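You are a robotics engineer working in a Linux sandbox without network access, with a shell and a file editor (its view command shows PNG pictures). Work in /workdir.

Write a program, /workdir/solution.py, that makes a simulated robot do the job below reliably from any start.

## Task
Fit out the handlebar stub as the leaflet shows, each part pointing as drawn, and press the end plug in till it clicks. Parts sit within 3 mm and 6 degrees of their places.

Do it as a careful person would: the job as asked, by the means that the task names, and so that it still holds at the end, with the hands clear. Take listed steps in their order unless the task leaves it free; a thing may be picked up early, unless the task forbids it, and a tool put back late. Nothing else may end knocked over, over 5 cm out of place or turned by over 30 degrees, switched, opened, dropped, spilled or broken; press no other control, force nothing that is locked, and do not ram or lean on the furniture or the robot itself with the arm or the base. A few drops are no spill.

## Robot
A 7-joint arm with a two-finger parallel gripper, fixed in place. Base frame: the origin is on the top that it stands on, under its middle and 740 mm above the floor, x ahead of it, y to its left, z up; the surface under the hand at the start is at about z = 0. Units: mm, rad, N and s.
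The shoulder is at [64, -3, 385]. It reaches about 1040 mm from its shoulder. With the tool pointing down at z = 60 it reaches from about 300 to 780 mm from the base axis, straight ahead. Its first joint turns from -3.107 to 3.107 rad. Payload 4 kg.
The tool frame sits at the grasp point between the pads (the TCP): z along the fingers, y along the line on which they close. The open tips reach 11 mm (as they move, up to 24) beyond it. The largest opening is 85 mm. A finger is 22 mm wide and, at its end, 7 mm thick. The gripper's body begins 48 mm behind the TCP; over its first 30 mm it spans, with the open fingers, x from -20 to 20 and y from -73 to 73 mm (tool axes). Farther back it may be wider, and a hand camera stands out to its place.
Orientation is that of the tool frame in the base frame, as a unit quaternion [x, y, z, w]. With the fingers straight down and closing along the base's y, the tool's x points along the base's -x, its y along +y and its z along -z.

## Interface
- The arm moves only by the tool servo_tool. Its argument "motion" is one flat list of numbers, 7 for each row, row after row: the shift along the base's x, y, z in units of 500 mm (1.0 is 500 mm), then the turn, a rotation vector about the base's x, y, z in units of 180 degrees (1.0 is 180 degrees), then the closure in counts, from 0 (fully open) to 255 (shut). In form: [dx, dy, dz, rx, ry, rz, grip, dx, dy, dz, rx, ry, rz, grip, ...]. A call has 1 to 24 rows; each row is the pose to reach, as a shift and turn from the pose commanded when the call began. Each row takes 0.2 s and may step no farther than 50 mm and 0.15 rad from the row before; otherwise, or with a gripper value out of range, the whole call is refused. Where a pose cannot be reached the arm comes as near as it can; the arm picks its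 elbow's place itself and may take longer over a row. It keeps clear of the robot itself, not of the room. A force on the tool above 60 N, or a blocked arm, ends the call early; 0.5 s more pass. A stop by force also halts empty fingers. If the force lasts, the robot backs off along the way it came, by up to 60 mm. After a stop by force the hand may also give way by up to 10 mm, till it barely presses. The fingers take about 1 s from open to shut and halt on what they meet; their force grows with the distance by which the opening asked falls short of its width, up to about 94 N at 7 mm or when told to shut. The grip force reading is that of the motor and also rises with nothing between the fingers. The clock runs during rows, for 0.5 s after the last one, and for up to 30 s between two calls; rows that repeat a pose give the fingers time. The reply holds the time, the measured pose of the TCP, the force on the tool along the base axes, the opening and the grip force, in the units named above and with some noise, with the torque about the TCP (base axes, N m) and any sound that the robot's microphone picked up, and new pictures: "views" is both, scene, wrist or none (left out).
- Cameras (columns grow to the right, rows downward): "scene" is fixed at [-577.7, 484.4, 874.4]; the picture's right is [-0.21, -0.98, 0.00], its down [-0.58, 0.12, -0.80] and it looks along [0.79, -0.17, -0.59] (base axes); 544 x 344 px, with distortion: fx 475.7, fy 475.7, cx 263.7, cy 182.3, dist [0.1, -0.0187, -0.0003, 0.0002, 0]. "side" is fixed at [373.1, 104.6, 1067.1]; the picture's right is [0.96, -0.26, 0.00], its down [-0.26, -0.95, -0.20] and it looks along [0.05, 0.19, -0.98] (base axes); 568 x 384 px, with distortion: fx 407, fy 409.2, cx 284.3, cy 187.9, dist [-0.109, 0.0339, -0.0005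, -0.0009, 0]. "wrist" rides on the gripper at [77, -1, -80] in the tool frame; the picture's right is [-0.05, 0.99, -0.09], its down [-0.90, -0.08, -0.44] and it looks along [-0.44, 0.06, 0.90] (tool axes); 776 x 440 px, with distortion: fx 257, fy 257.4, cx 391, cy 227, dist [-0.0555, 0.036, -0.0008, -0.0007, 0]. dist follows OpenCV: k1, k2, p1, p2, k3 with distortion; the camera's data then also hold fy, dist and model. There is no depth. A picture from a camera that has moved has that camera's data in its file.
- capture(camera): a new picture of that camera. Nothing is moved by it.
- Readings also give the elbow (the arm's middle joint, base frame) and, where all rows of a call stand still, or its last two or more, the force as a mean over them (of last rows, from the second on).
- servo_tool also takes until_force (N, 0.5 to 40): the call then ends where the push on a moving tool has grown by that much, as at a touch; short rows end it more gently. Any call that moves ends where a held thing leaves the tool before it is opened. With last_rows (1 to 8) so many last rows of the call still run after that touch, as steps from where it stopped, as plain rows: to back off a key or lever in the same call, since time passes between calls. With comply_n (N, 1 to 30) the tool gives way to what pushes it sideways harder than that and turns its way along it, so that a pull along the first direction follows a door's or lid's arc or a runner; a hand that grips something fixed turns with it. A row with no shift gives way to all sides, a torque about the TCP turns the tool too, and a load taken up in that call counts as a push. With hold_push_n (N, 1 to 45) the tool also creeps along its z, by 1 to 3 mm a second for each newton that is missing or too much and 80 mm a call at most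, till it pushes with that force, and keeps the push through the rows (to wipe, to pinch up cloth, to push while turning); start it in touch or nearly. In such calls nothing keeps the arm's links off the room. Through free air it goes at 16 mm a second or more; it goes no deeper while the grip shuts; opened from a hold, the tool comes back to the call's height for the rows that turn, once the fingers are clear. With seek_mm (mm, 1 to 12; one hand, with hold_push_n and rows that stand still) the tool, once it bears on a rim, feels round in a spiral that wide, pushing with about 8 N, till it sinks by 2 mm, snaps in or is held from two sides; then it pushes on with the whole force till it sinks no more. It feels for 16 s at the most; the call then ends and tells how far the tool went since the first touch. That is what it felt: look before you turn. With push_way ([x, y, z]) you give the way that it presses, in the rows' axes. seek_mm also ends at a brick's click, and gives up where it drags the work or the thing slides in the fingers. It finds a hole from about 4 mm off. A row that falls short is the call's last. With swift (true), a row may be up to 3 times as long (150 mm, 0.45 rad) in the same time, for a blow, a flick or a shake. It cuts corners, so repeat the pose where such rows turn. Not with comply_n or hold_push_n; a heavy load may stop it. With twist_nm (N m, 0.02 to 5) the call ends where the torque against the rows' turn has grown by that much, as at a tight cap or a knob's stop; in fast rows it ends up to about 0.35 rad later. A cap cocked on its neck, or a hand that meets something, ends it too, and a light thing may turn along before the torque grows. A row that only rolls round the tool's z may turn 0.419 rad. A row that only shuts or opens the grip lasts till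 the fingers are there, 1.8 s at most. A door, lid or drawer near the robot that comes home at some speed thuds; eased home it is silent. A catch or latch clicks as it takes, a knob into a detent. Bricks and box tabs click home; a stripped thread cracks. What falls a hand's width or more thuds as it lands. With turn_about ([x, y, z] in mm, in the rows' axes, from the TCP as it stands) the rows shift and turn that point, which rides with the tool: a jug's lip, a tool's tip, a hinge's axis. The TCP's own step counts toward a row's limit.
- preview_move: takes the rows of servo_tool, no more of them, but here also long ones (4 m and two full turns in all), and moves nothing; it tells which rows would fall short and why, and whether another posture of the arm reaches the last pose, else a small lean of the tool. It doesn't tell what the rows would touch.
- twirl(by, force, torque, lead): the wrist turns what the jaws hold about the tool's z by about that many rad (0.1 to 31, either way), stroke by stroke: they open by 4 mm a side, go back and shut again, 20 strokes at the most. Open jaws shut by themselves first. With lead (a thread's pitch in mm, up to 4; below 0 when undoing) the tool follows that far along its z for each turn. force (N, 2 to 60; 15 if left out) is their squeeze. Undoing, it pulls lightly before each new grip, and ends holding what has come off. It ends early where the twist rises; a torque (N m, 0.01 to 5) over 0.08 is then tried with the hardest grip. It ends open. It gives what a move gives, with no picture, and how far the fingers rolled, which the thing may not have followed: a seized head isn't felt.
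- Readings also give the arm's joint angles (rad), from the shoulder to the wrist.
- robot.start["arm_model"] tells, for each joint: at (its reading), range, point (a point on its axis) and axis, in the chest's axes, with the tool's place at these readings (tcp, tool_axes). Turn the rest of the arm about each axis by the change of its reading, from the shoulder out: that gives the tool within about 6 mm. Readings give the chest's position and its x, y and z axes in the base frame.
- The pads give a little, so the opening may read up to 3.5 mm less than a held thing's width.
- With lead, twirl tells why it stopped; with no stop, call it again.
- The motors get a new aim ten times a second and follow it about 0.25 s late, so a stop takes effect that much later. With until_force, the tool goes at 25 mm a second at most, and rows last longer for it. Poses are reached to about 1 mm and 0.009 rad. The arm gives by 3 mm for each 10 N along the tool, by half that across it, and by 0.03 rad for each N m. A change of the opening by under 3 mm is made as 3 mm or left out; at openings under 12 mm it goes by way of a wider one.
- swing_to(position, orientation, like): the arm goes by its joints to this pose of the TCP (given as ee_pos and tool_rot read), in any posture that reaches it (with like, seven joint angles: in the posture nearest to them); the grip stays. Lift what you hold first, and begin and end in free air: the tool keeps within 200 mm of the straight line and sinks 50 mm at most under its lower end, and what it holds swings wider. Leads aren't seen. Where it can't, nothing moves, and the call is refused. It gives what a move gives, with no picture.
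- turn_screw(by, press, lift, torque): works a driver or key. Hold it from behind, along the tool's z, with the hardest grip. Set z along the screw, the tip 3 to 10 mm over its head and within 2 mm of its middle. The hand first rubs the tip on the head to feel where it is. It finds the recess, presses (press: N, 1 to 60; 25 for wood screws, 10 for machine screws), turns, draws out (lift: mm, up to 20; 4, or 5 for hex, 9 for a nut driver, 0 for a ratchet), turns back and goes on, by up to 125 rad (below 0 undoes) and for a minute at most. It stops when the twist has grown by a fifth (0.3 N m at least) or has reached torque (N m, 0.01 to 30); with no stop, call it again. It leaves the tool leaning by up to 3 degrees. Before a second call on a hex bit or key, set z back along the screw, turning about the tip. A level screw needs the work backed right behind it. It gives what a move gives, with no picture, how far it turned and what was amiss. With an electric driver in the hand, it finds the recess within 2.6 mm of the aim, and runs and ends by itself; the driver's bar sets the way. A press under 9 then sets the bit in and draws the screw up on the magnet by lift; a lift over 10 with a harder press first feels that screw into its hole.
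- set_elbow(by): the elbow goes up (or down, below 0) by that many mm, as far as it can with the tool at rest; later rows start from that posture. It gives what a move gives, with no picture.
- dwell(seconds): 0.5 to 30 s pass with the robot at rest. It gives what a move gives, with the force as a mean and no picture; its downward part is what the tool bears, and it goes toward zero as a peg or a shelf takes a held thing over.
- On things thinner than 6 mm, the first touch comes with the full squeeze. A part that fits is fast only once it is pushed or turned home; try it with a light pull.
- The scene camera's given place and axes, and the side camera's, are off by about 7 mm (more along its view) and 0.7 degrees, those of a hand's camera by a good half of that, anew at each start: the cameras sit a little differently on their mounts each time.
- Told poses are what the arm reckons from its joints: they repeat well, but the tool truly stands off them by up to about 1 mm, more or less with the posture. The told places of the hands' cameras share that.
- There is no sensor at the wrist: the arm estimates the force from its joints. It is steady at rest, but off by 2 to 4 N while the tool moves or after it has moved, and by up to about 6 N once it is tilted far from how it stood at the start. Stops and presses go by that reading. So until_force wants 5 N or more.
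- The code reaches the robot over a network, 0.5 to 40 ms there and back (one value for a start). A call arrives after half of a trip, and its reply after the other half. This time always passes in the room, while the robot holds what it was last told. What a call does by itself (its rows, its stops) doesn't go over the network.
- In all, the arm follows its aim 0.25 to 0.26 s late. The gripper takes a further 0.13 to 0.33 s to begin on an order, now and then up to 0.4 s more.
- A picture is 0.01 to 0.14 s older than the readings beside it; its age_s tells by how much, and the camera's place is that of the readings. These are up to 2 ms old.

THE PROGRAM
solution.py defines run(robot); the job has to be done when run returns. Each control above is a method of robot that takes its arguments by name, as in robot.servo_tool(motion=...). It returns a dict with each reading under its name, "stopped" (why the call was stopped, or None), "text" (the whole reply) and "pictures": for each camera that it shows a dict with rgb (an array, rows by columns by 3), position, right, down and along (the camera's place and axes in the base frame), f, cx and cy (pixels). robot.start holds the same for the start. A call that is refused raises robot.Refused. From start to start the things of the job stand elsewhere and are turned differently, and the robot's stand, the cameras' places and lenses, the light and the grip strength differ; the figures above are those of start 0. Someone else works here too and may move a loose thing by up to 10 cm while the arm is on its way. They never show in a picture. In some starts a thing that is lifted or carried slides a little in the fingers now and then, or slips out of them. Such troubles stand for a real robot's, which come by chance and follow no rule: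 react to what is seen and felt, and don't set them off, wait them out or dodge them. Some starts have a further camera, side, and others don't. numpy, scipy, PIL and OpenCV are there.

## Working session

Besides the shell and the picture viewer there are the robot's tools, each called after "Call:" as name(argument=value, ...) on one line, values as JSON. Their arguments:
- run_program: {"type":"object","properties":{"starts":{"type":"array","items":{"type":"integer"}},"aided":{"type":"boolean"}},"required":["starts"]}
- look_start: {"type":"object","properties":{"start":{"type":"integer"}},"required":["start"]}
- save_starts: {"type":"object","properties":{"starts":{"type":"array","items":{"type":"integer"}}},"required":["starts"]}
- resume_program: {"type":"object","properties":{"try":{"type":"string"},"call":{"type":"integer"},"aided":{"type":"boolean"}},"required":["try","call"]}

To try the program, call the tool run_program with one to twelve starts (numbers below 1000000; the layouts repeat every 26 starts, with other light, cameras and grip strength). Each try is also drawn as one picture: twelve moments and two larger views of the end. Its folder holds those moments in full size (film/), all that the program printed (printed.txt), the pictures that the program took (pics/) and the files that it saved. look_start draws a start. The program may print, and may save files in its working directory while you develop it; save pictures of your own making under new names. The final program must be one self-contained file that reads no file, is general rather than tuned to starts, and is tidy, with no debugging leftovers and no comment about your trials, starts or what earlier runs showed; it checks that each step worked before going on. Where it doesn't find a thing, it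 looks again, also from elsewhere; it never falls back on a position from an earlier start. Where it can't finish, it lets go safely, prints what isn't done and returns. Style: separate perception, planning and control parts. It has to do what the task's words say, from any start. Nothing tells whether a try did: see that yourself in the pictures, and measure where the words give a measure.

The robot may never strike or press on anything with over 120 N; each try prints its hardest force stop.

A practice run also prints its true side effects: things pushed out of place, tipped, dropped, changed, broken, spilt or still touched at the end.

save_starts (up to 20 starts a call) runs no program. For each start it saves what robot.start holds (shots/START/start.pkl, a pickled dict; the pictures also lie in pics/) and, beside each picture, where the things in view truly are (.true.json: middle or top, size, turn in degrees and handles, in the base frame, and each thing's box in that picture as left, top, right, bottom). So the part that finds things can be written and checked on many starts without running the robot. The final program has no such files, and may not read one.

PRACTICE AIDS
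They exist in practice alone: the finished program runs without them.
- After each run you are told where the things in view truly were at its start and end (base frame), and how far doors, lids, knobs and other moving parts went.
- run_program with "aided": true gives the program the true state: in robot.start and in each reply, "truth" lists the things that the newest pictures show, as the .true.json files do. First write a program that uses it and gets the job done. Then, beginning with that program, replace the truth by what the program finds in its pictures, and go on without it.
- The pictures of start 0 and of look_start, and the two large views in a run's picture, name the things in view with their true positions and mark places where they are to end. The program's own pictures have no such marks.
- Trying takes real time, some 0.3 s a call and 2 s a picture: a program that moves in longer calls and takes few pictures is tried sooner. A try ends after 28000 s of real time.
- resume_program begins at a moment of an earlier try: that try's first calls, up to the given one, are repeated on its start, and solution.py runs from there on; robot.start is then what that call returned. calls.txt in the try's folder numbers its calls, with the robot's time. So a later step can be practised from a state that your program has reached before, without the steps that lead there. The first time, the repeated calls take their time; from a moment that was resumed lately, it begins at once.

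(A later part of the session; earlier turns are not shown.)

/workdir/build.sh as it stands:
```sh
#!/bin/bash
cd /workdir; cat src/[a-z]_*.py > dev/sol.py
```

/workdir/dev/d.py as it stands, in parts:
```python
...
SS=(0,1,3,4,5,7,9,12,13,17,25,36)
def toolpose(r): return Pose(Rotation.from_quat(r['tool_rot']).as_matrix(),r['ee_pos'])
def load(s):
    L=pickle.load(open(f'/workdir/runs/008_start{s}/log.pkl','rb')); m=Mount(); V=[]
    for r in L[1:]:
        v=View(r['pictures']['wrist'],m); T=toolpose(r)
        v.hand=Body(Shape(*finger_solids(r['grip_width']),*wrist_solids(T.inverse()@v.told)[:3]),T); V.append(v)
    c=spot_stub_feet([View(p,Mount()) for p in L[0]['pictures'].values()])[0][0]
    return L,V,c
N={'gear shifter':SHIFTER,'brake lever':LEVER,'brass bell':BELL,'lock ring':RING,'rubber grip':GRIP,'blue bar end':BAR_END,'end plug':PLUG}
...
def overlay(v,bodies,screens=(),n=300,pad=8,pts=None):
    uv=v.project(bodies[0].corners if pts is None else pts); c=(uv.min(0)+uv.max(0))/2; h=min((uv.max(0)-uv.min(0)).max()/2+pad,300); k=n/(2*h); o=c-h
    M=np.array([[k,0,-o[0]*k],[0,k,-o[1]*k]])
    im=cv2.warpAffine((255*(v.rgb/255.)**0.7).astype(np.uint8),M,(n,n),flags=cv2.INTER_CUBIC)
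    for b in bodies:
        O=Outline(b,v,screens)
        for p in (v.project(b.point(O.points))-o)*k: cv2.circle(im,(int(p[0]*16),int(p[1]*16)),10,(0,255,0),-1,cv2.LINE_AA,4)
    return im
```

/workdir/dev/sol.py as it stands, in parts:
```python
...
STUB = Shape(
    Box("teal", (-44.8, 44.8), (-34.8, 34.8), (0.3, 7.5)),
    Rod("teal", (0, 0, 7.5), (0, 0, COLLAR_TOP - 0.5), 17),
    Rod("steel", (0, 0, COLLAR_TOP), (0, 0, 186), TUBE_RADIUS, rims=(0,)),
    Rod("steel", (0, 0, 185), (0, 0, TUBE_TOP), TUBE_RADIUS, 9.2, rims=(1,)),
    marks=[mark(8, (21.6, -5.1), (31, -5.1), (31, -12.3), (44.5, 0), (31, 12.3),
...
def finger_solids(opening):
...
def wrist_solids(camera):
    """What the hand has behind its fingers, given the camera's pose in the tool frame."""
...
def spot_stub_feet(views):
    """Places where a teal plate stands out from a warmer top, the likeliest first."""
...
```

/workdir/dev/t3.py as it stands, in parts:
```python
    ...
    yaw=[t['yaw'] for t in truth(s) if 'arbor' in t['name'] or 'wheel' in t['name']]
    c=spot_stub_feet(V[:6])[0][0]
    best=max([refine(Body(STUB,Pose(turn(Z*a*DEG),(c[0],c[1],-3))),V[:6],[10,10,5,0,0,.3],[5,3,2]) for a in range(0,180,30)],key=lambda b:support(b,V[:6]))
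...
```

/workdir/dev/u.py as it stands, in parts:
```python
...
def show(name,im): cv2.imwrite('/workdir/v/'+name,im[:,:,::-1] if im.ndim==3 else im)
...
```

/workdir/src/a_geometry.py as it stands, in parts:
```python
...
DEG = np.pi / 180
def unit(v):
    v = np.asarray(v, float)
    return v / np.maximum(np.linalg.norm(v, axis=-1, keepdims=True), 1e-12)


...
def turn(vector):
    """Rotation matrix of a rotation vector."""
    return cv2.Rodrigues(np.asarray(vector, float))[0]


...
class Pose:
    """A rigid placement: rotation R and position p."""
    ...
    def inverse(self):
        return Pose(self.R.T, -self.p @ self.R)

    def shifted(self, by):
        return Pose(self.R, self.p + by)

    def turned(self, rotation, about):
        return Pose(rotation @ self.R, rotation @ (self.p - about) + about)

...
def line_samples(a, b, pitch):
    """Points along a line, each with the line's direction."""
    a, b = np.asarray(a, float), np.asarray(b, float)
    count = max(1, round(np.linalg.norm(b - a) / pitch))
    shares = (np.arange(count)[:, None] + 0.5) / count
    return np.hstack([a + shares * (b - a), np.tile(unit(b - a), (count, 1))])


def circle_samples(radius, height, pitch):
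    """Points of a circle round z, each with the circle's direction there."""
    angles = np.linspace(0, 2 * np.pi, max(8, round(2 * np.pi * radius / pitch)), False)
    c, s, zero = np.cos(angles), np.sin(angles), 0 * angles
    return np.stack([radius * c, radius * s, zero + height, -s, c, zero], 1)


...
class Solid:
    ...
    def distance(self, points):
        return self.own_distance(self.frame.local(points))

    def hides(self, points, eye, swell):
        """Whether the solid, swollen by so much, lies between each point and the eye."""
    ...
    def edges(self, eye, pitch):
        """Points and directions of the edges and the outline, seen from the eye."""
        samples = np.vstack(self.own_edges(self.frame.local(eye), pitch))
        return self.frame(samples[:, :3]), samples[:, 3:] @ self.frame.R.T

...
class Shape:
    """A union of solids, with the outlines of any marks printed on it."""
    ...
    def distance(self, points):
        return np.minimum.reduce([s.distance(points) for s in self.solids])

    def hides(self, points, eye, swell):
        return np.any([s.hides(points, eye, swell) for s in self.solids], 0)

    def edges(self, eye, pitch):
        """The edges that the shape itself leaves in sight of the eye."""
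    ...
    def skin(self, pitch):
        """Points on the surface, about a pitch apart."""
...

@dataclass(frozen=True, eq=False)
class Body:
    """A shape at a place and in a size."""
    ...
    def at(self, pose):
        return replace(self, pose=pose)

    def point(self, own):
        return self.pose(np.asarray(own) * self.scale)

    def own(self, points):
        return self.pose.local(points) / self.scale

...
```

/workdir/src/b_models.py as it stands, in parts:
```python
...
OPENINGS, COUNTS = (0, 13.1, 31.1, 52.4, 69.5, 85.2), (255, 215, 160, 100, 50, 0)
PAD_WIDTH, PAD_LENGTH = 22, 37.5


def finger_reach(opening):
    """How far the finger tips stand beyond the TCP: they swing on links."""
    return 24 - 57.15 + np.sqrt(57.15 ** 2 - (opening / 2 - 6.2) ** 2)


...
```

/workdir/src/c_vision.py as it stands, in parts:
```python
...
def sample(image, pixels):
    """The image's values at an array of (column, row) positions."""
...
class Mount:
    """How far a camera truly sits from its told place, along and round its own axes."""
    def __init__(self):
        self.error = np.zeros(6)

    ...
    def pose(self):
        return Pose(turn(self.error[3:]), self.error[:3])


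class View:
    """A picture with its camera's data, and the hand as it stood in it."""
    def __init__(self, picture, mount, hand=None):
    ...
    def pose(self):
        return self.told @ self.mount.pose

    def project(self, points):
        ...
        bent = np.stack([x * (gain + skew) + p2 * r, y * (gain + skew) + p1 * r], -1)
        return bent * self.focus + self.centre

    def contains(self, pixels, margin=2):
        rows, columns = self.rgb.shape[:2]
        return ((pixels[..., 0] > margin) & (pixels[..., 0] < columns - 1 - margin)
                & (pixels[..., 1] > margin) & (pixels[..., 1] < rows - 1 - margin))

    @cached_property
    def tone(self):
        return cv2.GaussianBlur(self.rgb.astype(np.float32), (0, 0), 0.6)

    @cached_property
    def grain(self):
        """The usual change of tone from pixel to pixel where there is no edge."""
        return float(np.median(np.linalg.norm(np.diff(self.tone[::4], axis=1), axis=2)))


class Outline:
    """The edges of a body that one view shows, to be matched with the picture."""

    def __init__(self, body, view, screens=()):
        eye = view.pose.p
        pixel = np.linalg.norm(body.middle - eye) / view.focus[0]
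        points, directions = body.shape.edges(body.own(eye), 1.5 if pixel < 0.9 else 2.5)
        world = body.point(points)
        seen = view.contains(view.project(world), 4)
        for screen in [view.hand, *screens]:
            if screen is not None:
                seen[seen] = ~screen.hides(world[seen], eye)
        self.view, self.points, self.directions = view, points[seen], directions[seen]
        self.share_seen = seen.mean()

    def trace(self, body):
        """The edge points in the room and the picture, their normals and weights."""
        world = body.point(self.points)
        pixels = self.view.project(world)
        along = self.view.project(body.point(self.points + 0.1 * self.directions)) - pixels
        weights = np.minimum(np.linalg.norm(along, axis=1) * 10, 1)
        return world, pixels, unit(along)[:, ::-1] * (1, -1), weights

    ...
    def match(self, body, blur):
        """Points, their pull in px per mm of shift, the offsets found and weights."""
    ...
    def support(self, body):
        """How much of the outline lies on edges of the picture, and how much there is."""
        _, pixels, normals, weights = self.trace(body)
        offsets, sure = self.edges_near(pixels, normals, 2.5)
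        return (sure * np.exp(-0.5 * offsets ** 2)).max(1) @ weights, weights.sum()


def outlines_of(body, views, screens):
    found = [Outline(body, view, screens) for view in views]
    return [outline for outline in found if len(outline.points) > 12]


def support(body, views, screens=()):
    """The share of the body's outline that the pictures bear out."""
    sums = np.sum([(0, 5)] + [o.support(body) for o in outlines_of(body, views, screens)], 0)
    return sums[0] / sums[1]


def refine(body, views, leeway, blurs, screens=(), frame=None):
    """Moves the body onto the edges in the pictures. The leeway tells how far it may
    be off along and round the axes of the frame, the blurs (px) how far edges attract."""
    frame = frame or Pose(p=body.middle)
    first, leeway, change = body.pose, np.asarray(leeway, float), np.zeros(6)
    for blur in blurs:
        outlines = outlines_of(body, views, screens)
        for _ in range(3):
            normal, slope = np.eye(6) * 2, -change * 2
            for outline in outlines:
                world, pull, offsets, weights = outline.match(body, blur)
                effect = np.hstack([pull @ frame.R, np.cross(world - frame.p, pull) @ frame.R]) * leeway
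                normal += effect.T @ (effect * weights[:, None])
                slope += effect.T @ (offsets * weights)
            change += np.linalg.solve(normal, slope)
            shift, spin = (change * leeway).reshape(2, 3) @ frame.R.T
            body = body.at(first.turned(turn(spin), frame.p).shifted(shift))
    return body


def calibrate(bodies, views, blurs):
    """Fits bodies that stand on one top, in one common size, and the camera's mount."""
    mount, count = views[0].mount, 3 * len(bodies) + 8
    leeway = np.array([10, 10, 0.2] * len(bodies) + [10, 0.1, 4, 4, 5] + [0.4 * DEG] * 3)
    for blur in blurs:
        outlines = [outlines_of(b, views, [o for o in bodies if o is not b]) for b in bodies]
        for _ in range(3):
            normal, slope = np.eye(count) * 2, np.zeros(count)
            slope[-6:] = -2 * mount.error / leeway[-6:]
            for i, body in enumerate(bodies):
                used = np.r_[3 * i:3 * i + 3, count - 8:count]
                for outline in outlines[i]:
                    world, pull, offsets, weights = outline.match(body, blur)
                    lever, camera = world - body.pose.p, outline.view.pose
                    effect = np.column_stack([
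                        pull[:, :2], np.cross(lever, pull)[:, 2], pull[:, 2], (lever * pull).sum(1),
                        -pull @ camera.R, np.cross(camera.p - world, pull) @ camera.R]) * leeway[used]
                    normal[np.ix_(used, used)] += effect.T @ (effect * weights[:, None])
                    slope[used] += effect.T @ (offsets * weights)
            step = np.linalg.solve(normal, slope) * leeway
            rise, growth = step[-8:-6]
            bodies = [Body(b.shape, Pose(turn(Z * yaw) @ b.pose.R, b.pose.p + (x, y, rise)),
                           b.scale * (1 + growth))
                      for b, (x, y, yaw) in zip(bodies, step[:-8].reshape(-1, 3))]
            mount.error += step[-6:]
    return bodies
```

View /workdir/v/a.jpg

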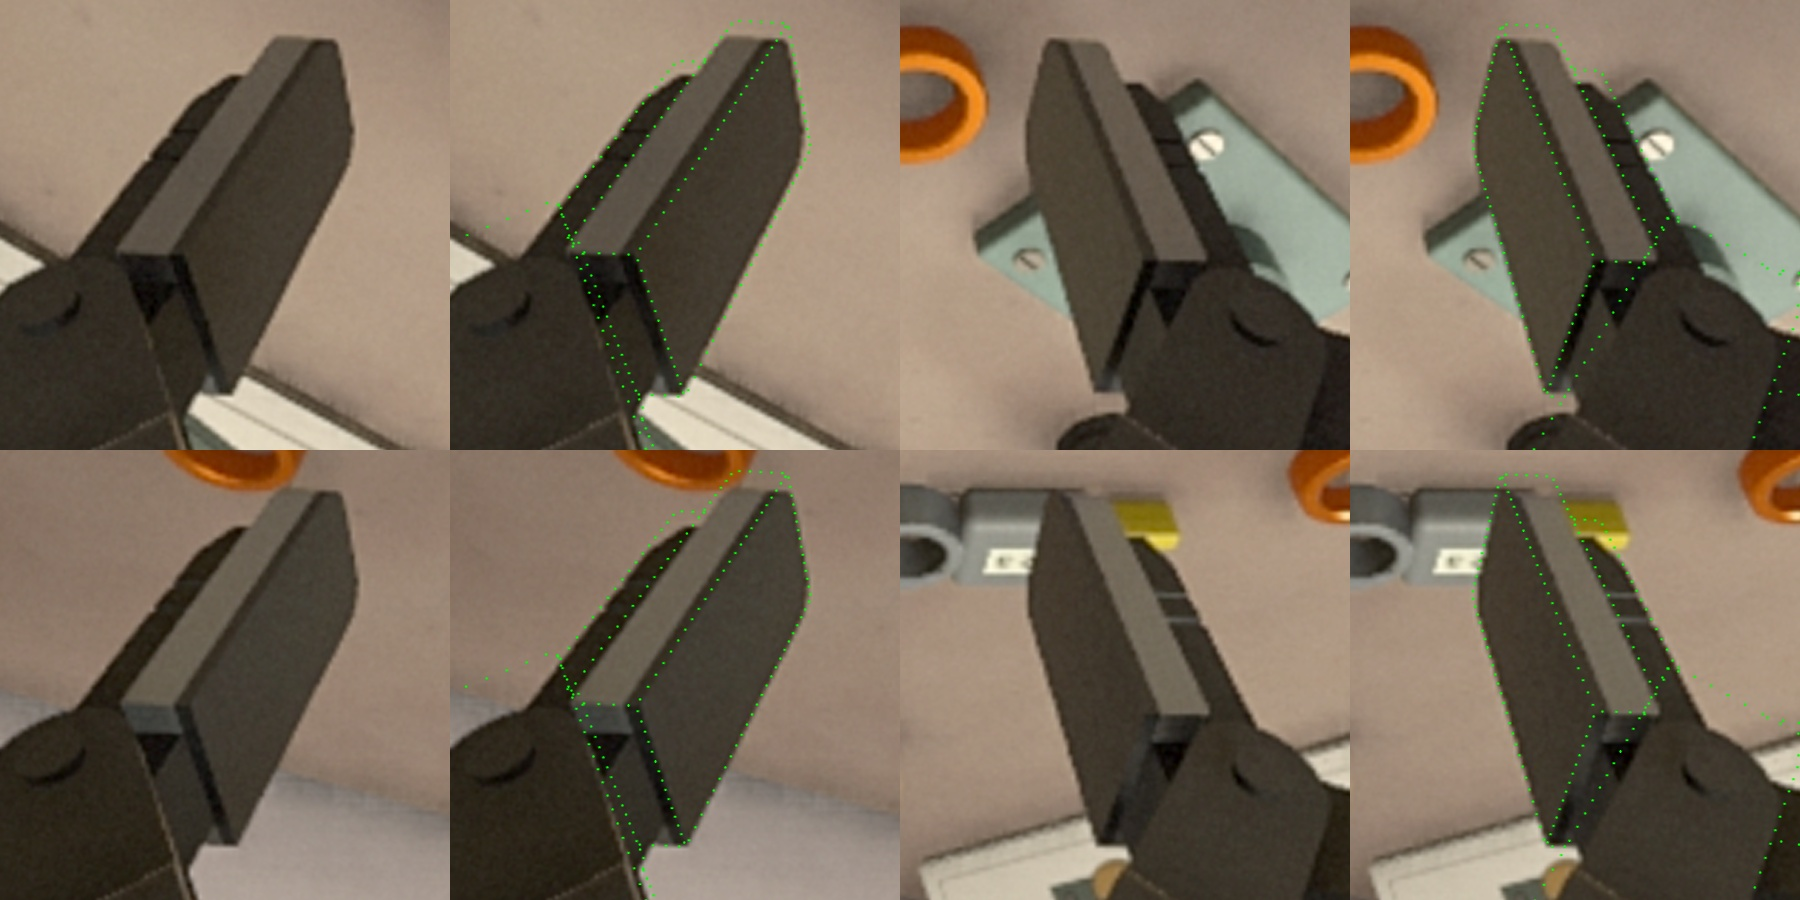

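```bash
cd /workdir && python - <<'E'
s=open('src/c_vision.py').read()
old=s[s.index('    def __init__(self, body, view, screens=()):'):s.index('    def trace(self, body):')]
s=s.replace(old,'''    view: View
    points: np.ndarray
    directions: np.ndarray

''').replace('class Outline:','@dataclass\nclass Outline:')
old=s[s.index('def outlines_of('):s.index('def support(body, views')]
s=s.replace(old,'''def outlines_of(body, views, screens):
    found = []
    for view in views:
        pixel = np.linalg.norm(body.middle - view.pose.p) / view.focus[0]
        points, directions = body.shape.edges(body.own(view.pose.p), 1.5 if pixel < 0.9 else 2.5)
        seen = view.shows(body.point(points), screens)
        if seen.sum() > 12:
            found.append(Outline(view, points[seen], directions[seen]))
    return found


''')
s=s.replace('''    @cached_property
    def tone(self):''','''    def shows(self, points, screens=()):
        """Which points lie in the picture, hidden by neither the hand nor a screen."""
        seen = self.contains(self.project(points), 4)
        for screen in [self.hand, *screens]:
            seen[seen] = ~screen.hides(points[seen], self.pose.p)
        return seen

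    @cached_property
    def tone(self):''')
open('src/c_vision.py','w').write(s)
s=open('dev/d.py').read()
s=s.replace('''        O=Outline(b,v,screens)
        for p in''','''      for O in outlines_of(b,[v],screens):
        for p in''')
s+='''
def load28(run='005_start28'):
    L=pickle.load(open(f'/workdir/runs/{run}/log.pkl','rb')); m=Mount(); V=[]
    L=[r for r in L if 'wrist' in r['pictures']]
    for r in L:
        v=View(r['pictures']['wrist'],m); T=toolpose(r)
        v.hand=Body(Shape(*finger_solids(r['grip_width']),*wrist_solids(T.inverse()@v.told)[:3]),T); V.append(v)
    e,B=pickle.load(open('/workdir/dev/cal28b.pkl','rb')); m.error[:]=e
    return L,V,[Body(STUB if n=='stub' else N[n].shape,Pose(R,p),s) for n,R,p,s in B]
'''
open('dev/d.py','w').write(s)
E
./build.sh
cat > dev/t5.py <<'E'
from d import *
L,V,B=load28()
lines={'far':((-11,42.6,-22),(-11,42.6,6),(0,1,0)),'tip':((-6,42.6,11),(6,42.6,11),(0,1,0)),'outer':((11,50,-24),(11,50,6),(0,1,0)),'corner':((9.8,44,9.8),(9.8,48.5,9.8),(.707,0,.707)),'rear':((11,44,-26.5),(11,49,-26.5),(0,0,1)),'rear2':((9,42.6,-26.5),(-9,42.6,-26.5),(0,0,1)),'near':((11,43.8,-22),(11,43.8,6),(0,1,0))}
for n,(a,b,d) in lines.items():
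    for side in (-1,1):
        k=np.array([1,side,1]); res=[];ws=[]
        for v in V:
            O=Outline(v,*np.hsplit(line_samples(a*k,b*k,1),2)); w,pull,off,wt=O.match(v.hand,1.2)
            e=pull@(v.hand.pose.R@(d*k)); res.append((wt*e)@off/((wt*e)@e+1e-9)); ws.append(wt.mean())
        print(n,side,np.median(res).round(2),np.std(res).round(2),np.mean(ws).round(2))
E
python dev/t5.py
```

```text
far -1 0.02 0.22 0.78
far 1 0.05 0.19 0.77
tip -1 0.07 0.26 0.78
tip 1 0.07 0.29 0.73
outer -1 -0.59 0.17 0.47
outer 1 -0.63 0.13 0.53
corner -1 -0.27 0.21 0.72
corner 1 -0.35 0.25 0.74
rear -1 0.03 0.22 0.74
rear 1 -0.01 0.23 0.76
rear2 -1 0.09 0.26 0.68
rear2 1 -0.09 0.33 0.67
near -1 0.26 0.19 0.75
near 1 0.32 0.14 0.75
```

```bash
cd /workdir && python - <<'E'
s=open('src/b_models.py').read()
s=s.replace('''PAD_WIDTH, PAD_LENGTH = 22, 37.5
''','''PAD_WIDTH, PAD_LENGTH = 22, 37.5
OPEN_PAD_EDGES = np.vstack([
    line_samples(*np.multiply(line, (1, side, 1)), pitch) for side in (-1, 1) for *line, pitch in [
        ((-11, 42.6, -22), (-11, 42.6, 6), 1), ((-6, 42.6, 11), (6, 42.6, 11), 1),
        ((9.6, 44, 9.6), (9.6, 48.5, 9.6), 0.3), ((11, 44, -26.5), (11, 49, -26.5), 0.5),
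        ((9, 42.6, -26.5), (-9, 42.6, -26.5), 2)]])
''')
open('src/b_models.py','w').write(s)
s=open('src/c_vision.py').read()
old=s[s.index('def calibrate('):]
s=s.replace(old,'''def camera_effect(view, world, pull):
    """How matched points move in the picture as the camera shifts and turns on its mount."""
    return np.hstack([-pull @ view.pose.R, np.cross(view.pose.p - world, pull) @ view.pose.R])


def calibrate(bodies, views, blurs):
    """Fits the camera's mount to the open fingers and to bodies that stand on one top,
    and with it the bodies' places and their common size."""
    mount, count = views[0].mount, 3 * len(bodies) + 8
    leeway = np.array([10, 10, 0.2] * len(bodies) + [10, 0.1, 4, 4, 5] + [0.3 * DEG] * 3)
    for blur in blurs:
        outlines = [outlines_of(b, views, [o for o in bodies if o is not b]) for b in bodies]
        for _ in range(3):
            equations = LeastSquares(leeway, np.r_[np.zeros(count - 6), -mount.error])
            for view in views:
                world, pull, *found = Outline(view, *np.hsplit(OPEN_PAD_EDGES, 2)).match(view.hand, blur)
                equations.add(camera_effect(view, world, pull), *found, np.r_[-6:0])
            for i, body in enumerate(bodies):
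                for outline in outlines[i]:
                    world, pull, *found = outline.match(body, blur)
                    lever = world - body.pose.p
                    effect = np.column_stack([
                        pull[:, :2], np.cross(lever, pull)[:, 2], pull[:, 2], (lever * pull).sum(1),
                        camera_effect(outline.view, world, pull)])
                    equations.add(effect, *found, np.r_[3 * i:3 * i + 3, -8:0])
            step = equations.solve()
            rise, growth = step[-8:-6]
            bodies = [Body(b.shape, Pose(turn(Z * yaw) @ b.pose.R, b.pose.p + (x, y, rise)),
                           b.scale * (1 + growth))
                      for b, (x, y, yaw) in zip(bodies, step[:-8].reshape(-1, 3))]
            mount.error += step[-6:]
    return bodies
''')
old=s[s.index('def refine('):s.index('def camera_effect')]
s=s.replace(old,'''class LeastSquares:
    """Weighted equations for unknowns that are expected within a leeway of some values."""

    def __init__(self, leeway, expected):
        self.normal = np.diag(2 / np.maximum(leeway, 1e-6) ** 2)
        self.slope = self.normal @ expected

    def add(self, effect, offsets, weights, unknowns=np.arange(6)):
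        self.normal[np.ix_(unknowns, unknowns)] += effect.T @ (effect * weights[:, None])
        self.slope[unknowns] += effect.T @ (offsets * weights)

    def solve(self):
        return np.linalg.solve(self.normal, self.slope)


def refine(body, views, leeway, blurs, screens=(), frame=None):
    """Moves the body onto the edges in the pictures. The leeway tells how far it may
    be off along and round the axes of the frame, the blurs (px) how far edges attract."""
    frame = frame or Pose(p=body.middle)
    first, change = body.pose, np.zeros(6)
    for blur in blurs:
        outlines = outlines_of(body, views, screens)
        for _ in range(3):
            equations = LeastSquares(leeway, -change)
            for outline in outlines:
                world, pull, *found = outline.match(body, blur)
                twist = np.cross(world - frame(change[:3]), pull)
                equations.add(np.hstack([pull @ frame.R, twist @ frame.R]), *found)
            change += equations.solve()
            shift, spin = change.reshape(2, 3) @ frame.R.T
            body = body.at(first.turned(turn(spin), frame.p).shifted(shift))
    return body


''')
open('src/c_vision.py','w').write(s)
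s=open('dev/t3.py').read()
s=s.replace("c=spot_stub_feet(V[:6])[0][0]","calibrate([],V,[9,6,4,2.5,1.5,1]); print('   pads',V[0].mount.error[:3].round(1)); P=spot_stub_feet(V[:6])[0]; c=P[np.linalg.norm(P-c,axis=1).argmin()]")
open('dev/t3.py','w').write(s)
E
./build.sh; python dev/t3.py
```

```text
   pads [-3.3  1.9 12.7]
0 [370.9 320.   -2.3] 5.8 0.963 [-3.1  1.8 12.8] [-0.05  0.43  0.29] sup 0.47 0.44 truth 0.949 0.0 2.1
   [370.9 320.   -0.7] 5.7 0.948 [-3.   1.7 12.8] [-0.04  0.39  0.32] [0.45 0.48 0.53 0.5  0.6  0.67 0.62 0.57 0.67] 3.4
   pads [-3.9  2.2 -3.7]
1 [545.8 241.   -5.7] 1.5 1.033 [-3.9  2.  -3.6] [-0.16 -0.01 -0.06] sup 0.61 0.58 truth 1.029 -6.0 2.0
   [545.9 241.   -6.6] 1.6 1.03 [-3.8  2.1 -3.7] [-0.09 -0.03 -0.07] [0.6  0.64 0.61 0.63 0.77 0.88 0.79 0.71 0.71] 3.2
   pads [-2.4 -2.6 -2.4]
3 [452.6 262.7  -5. ] 2.0 0.997 [-2.6 -2.8 -2.3] [ 0.23  0.23 -0.21] sup 0.57 0.54 truth 1.072 -5.0 2.0
   [452.5 262.7  -5.3] 2.0 0.995 [-2.5 -2.8 -2.4] [ 0.25  0.23 -0.19] [0.57 0.55 0.35 0.54 0.73 0.81 0.7  0.65 0.09] 3.3
   pads [1.7 3.4 1.9]
4 [458.5 278.4   2.2] 4.1 0.99 [1.3 2.8 2.1] [ 0.15  0.31 -0.24] sup 0.48 0.46 truth 1.0 -2.0 2.1
   [458.6 278.4  -1.5] 4.2 0.997 [1.3 3.2 2. ] [ 0.35  0.31 -0.26] [0.48 0.54 0.6  0.55 0.76 0.74 0.69 0.58 0.67] 3.6
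   pads [ 4.8  0.7 12.5]
5 [345.7 261.2  -6.6] -2.7 1.031 [ 4.3  0.4 12.5] [0.11 0.72 0.33] sup 0.51 0.48 truth 1.022 -5.0 2.3
   [345.7 261.2  -5. ] -2.7 1.02 [ 4.4  0.3 12.5] [0.02 0.69 0.34] [0.5  0.52 0.52 0.56 0.65 0.71 0.67 0.64 0.69] 3.7
   pads [0.1 2.7 0.9]
7 [ 275.3 -290.6   -6.2] -83.4 1.04 [0.2 2.2 1.1] [ 0.21  0.14 -0.17] sup 0.57 0.60 truth 1.029 -5.0 2.3
   [ 275.3 -290.6   -6.1] -83.8 1.033 [0.2 2.3 1. ] [ 0.3   0.16 -0.13] [0.59 0.58 0.58 0.64 0.68 0.76 0.69 0.67 0.63] 3.7
   pads [ -1.2  -0.8 -14.2]
9 [491.3 184.   -7.4] -1.0 0.918 [ -1.5  -1.1 -14. ] [ 0.32  0.31 -0.12] sup 0.51 0.50 truth 0.92 -8.0 2.2
   [491.3 184.   -8.2] -0.9 0.918 [ -1.5  -1.1 -14.1] [ 0.34  0.31 -0.13] [0.51 0.52 0.59 0.54 0.64 0.7  0.72 0.58 0.76] 3.7
   pads [-0.4  0.2  6.3]
12 [410.2 493.2   5.5] 127.2 1.021 [-0.6  0.2  6.3] [ 0.37 -0.1  -0.39] sup 0.37 0.37 truth 1.072 -6.0 2.2
   [410.3 493.2  -7. ] 124.6 1.079 [-0.6 -0.   6.3] [ 0.24 -0.12 -0.39] [0.37 0.55 0.67 0.59 0.74 0.82 0.67 0.64 0.64] 3.7
   pads [-2.7  5.   2.7]
13 [201.6 557.7  -4.2] 44.4 1.011 [-3.3  4.6  2.9] [ 0.01  0.27 -0.08] sup 0.63 0.60 truth 1.0 -3.0 2.2
   [201.6 557.7  -3.5] 44.4 1.005 [-3.3  4.5  2.9] [-0.02  0.27 -0.08] [0.62 0.57 0.66 0.66 0.7  0.86 0.74 0.66 0.73] 3.6
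   pads [ 5.1 -3.9  5.4]
17 [518.7 256.2  -8.1] -2.9 0.928 [ 5.6 -4.2  5.5] [-0.02 -0.29  0.19] sup 0.48 0.46 truth 0.913 -7.0 2.2
   [518.7 256.2  -6.5] -2.8 0.915 [ 5.7 -4.2  5.4] [-0.01 -0.32  0.23] [0.47 0.49 0.57 0.53 0.64 0.77 0.68 0.54 0.71] 3.6
   pads [2.1 4.5 5.3]
25 [318.8 281.8   0.7] 1.9 0.949 [2.1 4.1 5.4] [-0.03  0.04 -0.08] sup 0.43 0.41 truth 0.964 -1.0 2.1
   [318.8 281.9   0.4] 1.8 0.948 [2.2 3.9 5.4] [-0.11  0.03 -0.07] [0.42 0.48 0.57 0.47 0.62 0.7  0.57 0.57 0.78] 3.4
   pads [-0.2 -1.4  2.8]
36 [404.5 302.4  -2.7] 4.3 0.993 [-0.6 -1.9  3. ] [-0.06  0.07 -0.23] sup 0.41 0.38 truth 1.0 -4.0 2.1
   [404.5 302.4  -4.6] 4.3 0.996 [-0.5 -1.8  3. ] [-0.01  0.06 -0.23] [0.4  0.48 0.54 0.5  0.61 0.67 0.63 0.59 0.67] 3.5
```

```bash
cd /workdir && cat >> dev/d.py <<'E'
def loadcal(s):
    L,V,c=load(s); e,B=pickle.load(open('/workdir/dev/cal.pkl','rb'))[s]; V[0].mount.error[:]=e
    B=[Body(STUB if n=='stub' else N[n].shape,Pose(R,p),k) for n,R,p,k in B]
    if s==12: B[0]=B[0].at(Pose(turn(Z*42.6*DEG),B[0].pose.p))
    return L,V,B
E
cat > dev/t6.py <<'E'
from d import *
col={'teal':(0,160,160),'steel':(255,0,255),'grey':(120,120,120),'yellow':(220,220,0),'black':(0,0,0),'brass':(150,100,0),'orange':(255,60,0),'blue':(0,0,255),'white':(0,220,0),'table':(255,170,170)}
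ims=[]
def feat(t): t=np.log(t+8); return np.stack([t[...,0]-t[...,1],t[...,2]-t[...,1],t.max(-1)],-1)
A=np.full((600,900,3),255,np.uint8); Bm=A.copy()
for s in SS:
    if s==3: continue
    L,V,B=loadcal(s); D={k:[] for k in col}
    ring=B[0].pose(np.vstack([circle_samples(r,0,15)[:,:3] for r in (70,90,110,130)]))
    for v in V:
        f=feat(sample(v.tone,v.project(ring[v.shows(ring,B)]))); tb=np.median(f,0); D['table'].append(f-[0,0,tb[2]])
        for b in B:
            P=b.shape.skin(3); P=P[~b.shape.hides(P,b.own(v.pose.p),-0.3)]
            n=unit(np.stack([b.shape.distance(P+0.05*e)-b.shape.distance(P-0.05*e) for e in (X,Y,Z)],1))
            P=P[(n*unit(b.own(v.pose.p)-P)).sum(1)>np.random.rand(len(P))]
            P=P[v.shows(b.point(P),[o for o in B if o is not b])]
            ci=np.argmin([x.distance(P) for x in b.shape.solids],0); f=feat(sample(v.tone,v.project(b.point(P))))-[0,0,tb[2]]
            for i,x in enumerate(b.shape.solids):
                if not (b.shape is STUB and x.colour=='steel'): D[x.colour].append(f[ci==i])
    F=np.vstack([feat(v.tone[::4,::4]).reshape(-1,3) for v in V]); F=F[(np.linalg.norm(F[:,:2]-tb[:2],axis=1)>0.1)&(F[:,2]<np.log(250))]; F=F[F[:,2]>np.percentile(F[:,2],75)]; wh=np.median(F,0)
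    print(s,'white',wh.round(2),end=' ')
    for k in col:
        f=np.vstack(D[k])-[wh[0],wh[1],0]; print(k[:3],*np.median(f,0).round(2),end=' | ')
        for p in f[np.random.permutation(len(f))[:120]]:
            cv2.circle(A,(int(300+p[0]*400),int(250-p[1]*250)),1,col[k],-1)
            cv2.circle(Bm,(int(400+(p[0]-p[1])*250),int(200-p[2]*200)),1,col[k],-1)
    print()
for im,o,k in ((A,(300,250),(400,250)),(Bm,(400,200),(250,200))):
    for g in np.arange(-2,2.1,.5):
        cv2.line(im,(int(o[0]+g*k[0]),0),(int(o[0]+g*k[0]),600),(200,200,200) if g else (0,0,0)); cv2.line(im,(0,int(o[1]+g*k[1])),(900,int(o[1]+g*k[1])),(200,200,200) if g else (0,0,0))
show('a.png',np.hstack([A,Bm]))
E
python dev/t6.py
```

```text
0 white [ 0.07 -0.17  5.27] tea -0.15 0.0 -0.39 | ste 0.06 0.03 -0.27 | gre -0.02 0.04 -0.23 | yel 0.13 -0.71 0.16 | bla 0.12 -0.0 -1.15 | bra 0.35 -0.51 -0.29 | ora 0.59 -0.37 -0.25 | blu -0.36 0.69 -0.35 | whi -0.0 -0.01 0.22 | tab 0.18 0.0 0.0 | 
1 white [ 0.08 -0.06  5.28] tea -0.17 0.0 -0.3 | ste 0.06 -0.05 -0.29 | gre -0.03 0.04 -0.24 | yel 0.14 -0.59 0.16 | bla 0.05 -0.02 -1.38 | bra 0.31 -0.82 -0.27 | ora 0.49 -0.82 -0.15 | blu -0.25 0.68 -0.06 | whi -0.03 0.01 0.23 | tab 0.1 -0.26 0.0 | 
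4 white [0.11 0.   5.12] tea -0.16 0.01 -0.19 | ste -0.0 0.0 0.23 | gre -0.02 0.04 -0.18 | yel 0.12 -1.02 0.28 | bla 0.03 -0.0 -1.02 | bra 0.27 -0.85 -0.19 | ora 0.48 -0.89 0.07 | blu -0.27 0.66 0.06 | whi -0.01 -0.01 0.45 | tab 0.09 -0.22 0.0 | 
5 white [ 0.08 -0.1   5.39] tea -0.14 0.0 -0.36 | ste -0.01 0.0 0.0 | gre 0.01 0.02 -0.43 | yel 0.2 -1.05 0.01 | bla 0.05 -0.1 -1.11 | bra 0.19 -0.68 -0.31 | ora 0.51 -0.67 -0.05 | blu -0.15 0.68 -0.21 | whi -0.01 -0.02 0.29 | tab 0.06 -0.36 0.0 | 
7 white [ 0.06 -0.09  5.33] tea -0.17 -0.03 -0.54 | ste 0.02 -0.02 -0.33 | gre -0.01 0.03 -0.51 | yel 0.13 -0.72 -0.11 | bla 0.07 -0.03 -1.29 | bra 0.28 -0.53 -0.65 | ora 0.6 -0.33 -0.29 | blu -0.2 0.57 -0.32 | whi -0.02 -0.0 0.13 | tab 0.16 -0.08 0.0 | 
9 white [ 0.1  -0.12  5.24] tea -0.14 -0.04 -0.31 | ste 0.04 -0.06 -0.17 | gre 0.0 -0.01 -0.23 | yel 0.22 -0.71 0.24 | bla 0.08 -0.15 -1.01 | bra 0.21 -0.84 -0.27 | ora 0.46 -0.43 0.0 | blu -0.22 0.57 -0.14 | whi -0.0 -0.02 0.37 | tab 0.13 -0.34 0.0 | 
12 white [ 0.05 -0.1   5.35] tea -0.13 -0.01 -0.46 | ste 0.02 -0.01 -0.07 | gre -0.0 0.03 -0.38 | yel 0.12 -0.74 -0.07 | bla 0.08 -0.03 -1.27 | bra 0.19 -0.79 -0.38 | ora 0.54 -0.62 -0.1 | blu -0.18 0.5 -0.45 | whi -0.0 -0.02 0.21 | tab 0.17 -0.09 0.0 | 
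13 white [ 0.04 -0.12  5.36] tea -0.15 0.01 -0.26 | ste 0.02 -0.06 -0.1 | gre -0.03 -0.0 -0.14 | yel 0.05 -0.77 0.22 | bla 0.05 -0.11 -1.17 | bra 0.32 -0.74 -0.2 | ora 0.51 -0.77 -0.0 | blu -0.2 0.54 -0.19 | whi -0.03 0.0 0.39 | tab 0.05 -0.28 0.0 | 
17 white [ 0.06 -0.21  5.34] tea -0.14 0.01 -0.31 | ste -0.01 0.05 0.17 | gre -0.02 0.03 -0.27 | yel 0.08 -0.63 0.11 | bla 0.08 -0.02 -1.01 | bra 0.15 -0.5 -0.29 | ora 0.28 -0.35 -0.07 | blu -0.15 0.63 -0.2 | whi -0.03 0.0 0.38 | tab 0.13 -0.01 0.0 | 
25 white [ 0.05 -0.12  5.21] tea -0.13 -0.03 -0.15 | ste 0.01 0.02 0.16 | gre 0.0 -0.03 -0.25 | yel 0.13 -0.82 0.15 | bla 0.1 -0.15 -0.97 | bra 0.29 -0.53 -0.32 | ora 0.39 -0.47 -0.03 | blu -0.23 0.69 -0.15 | whi 0.0 -0.05 0.46 | tab 0.12 -0.26 0.0 | 
36 white [ 0.04 -0.1   5.2 ] tea -0.13 0.02 -0.2 | ste 0.0 0.03 0.14 | gre -0.02 0.05 -0.08 | yel 0.11 -0.64 0.33 | bla 0.06 -0.02 -1.03 | bra 0.24 -0.73 -0.13 | ora 0.42 -0.51 0.0 | blu -0.3 0.63 -0.18 | whi -0.0 0.01 0.41 | tab 0.11 -0.11 0.0 | 
```

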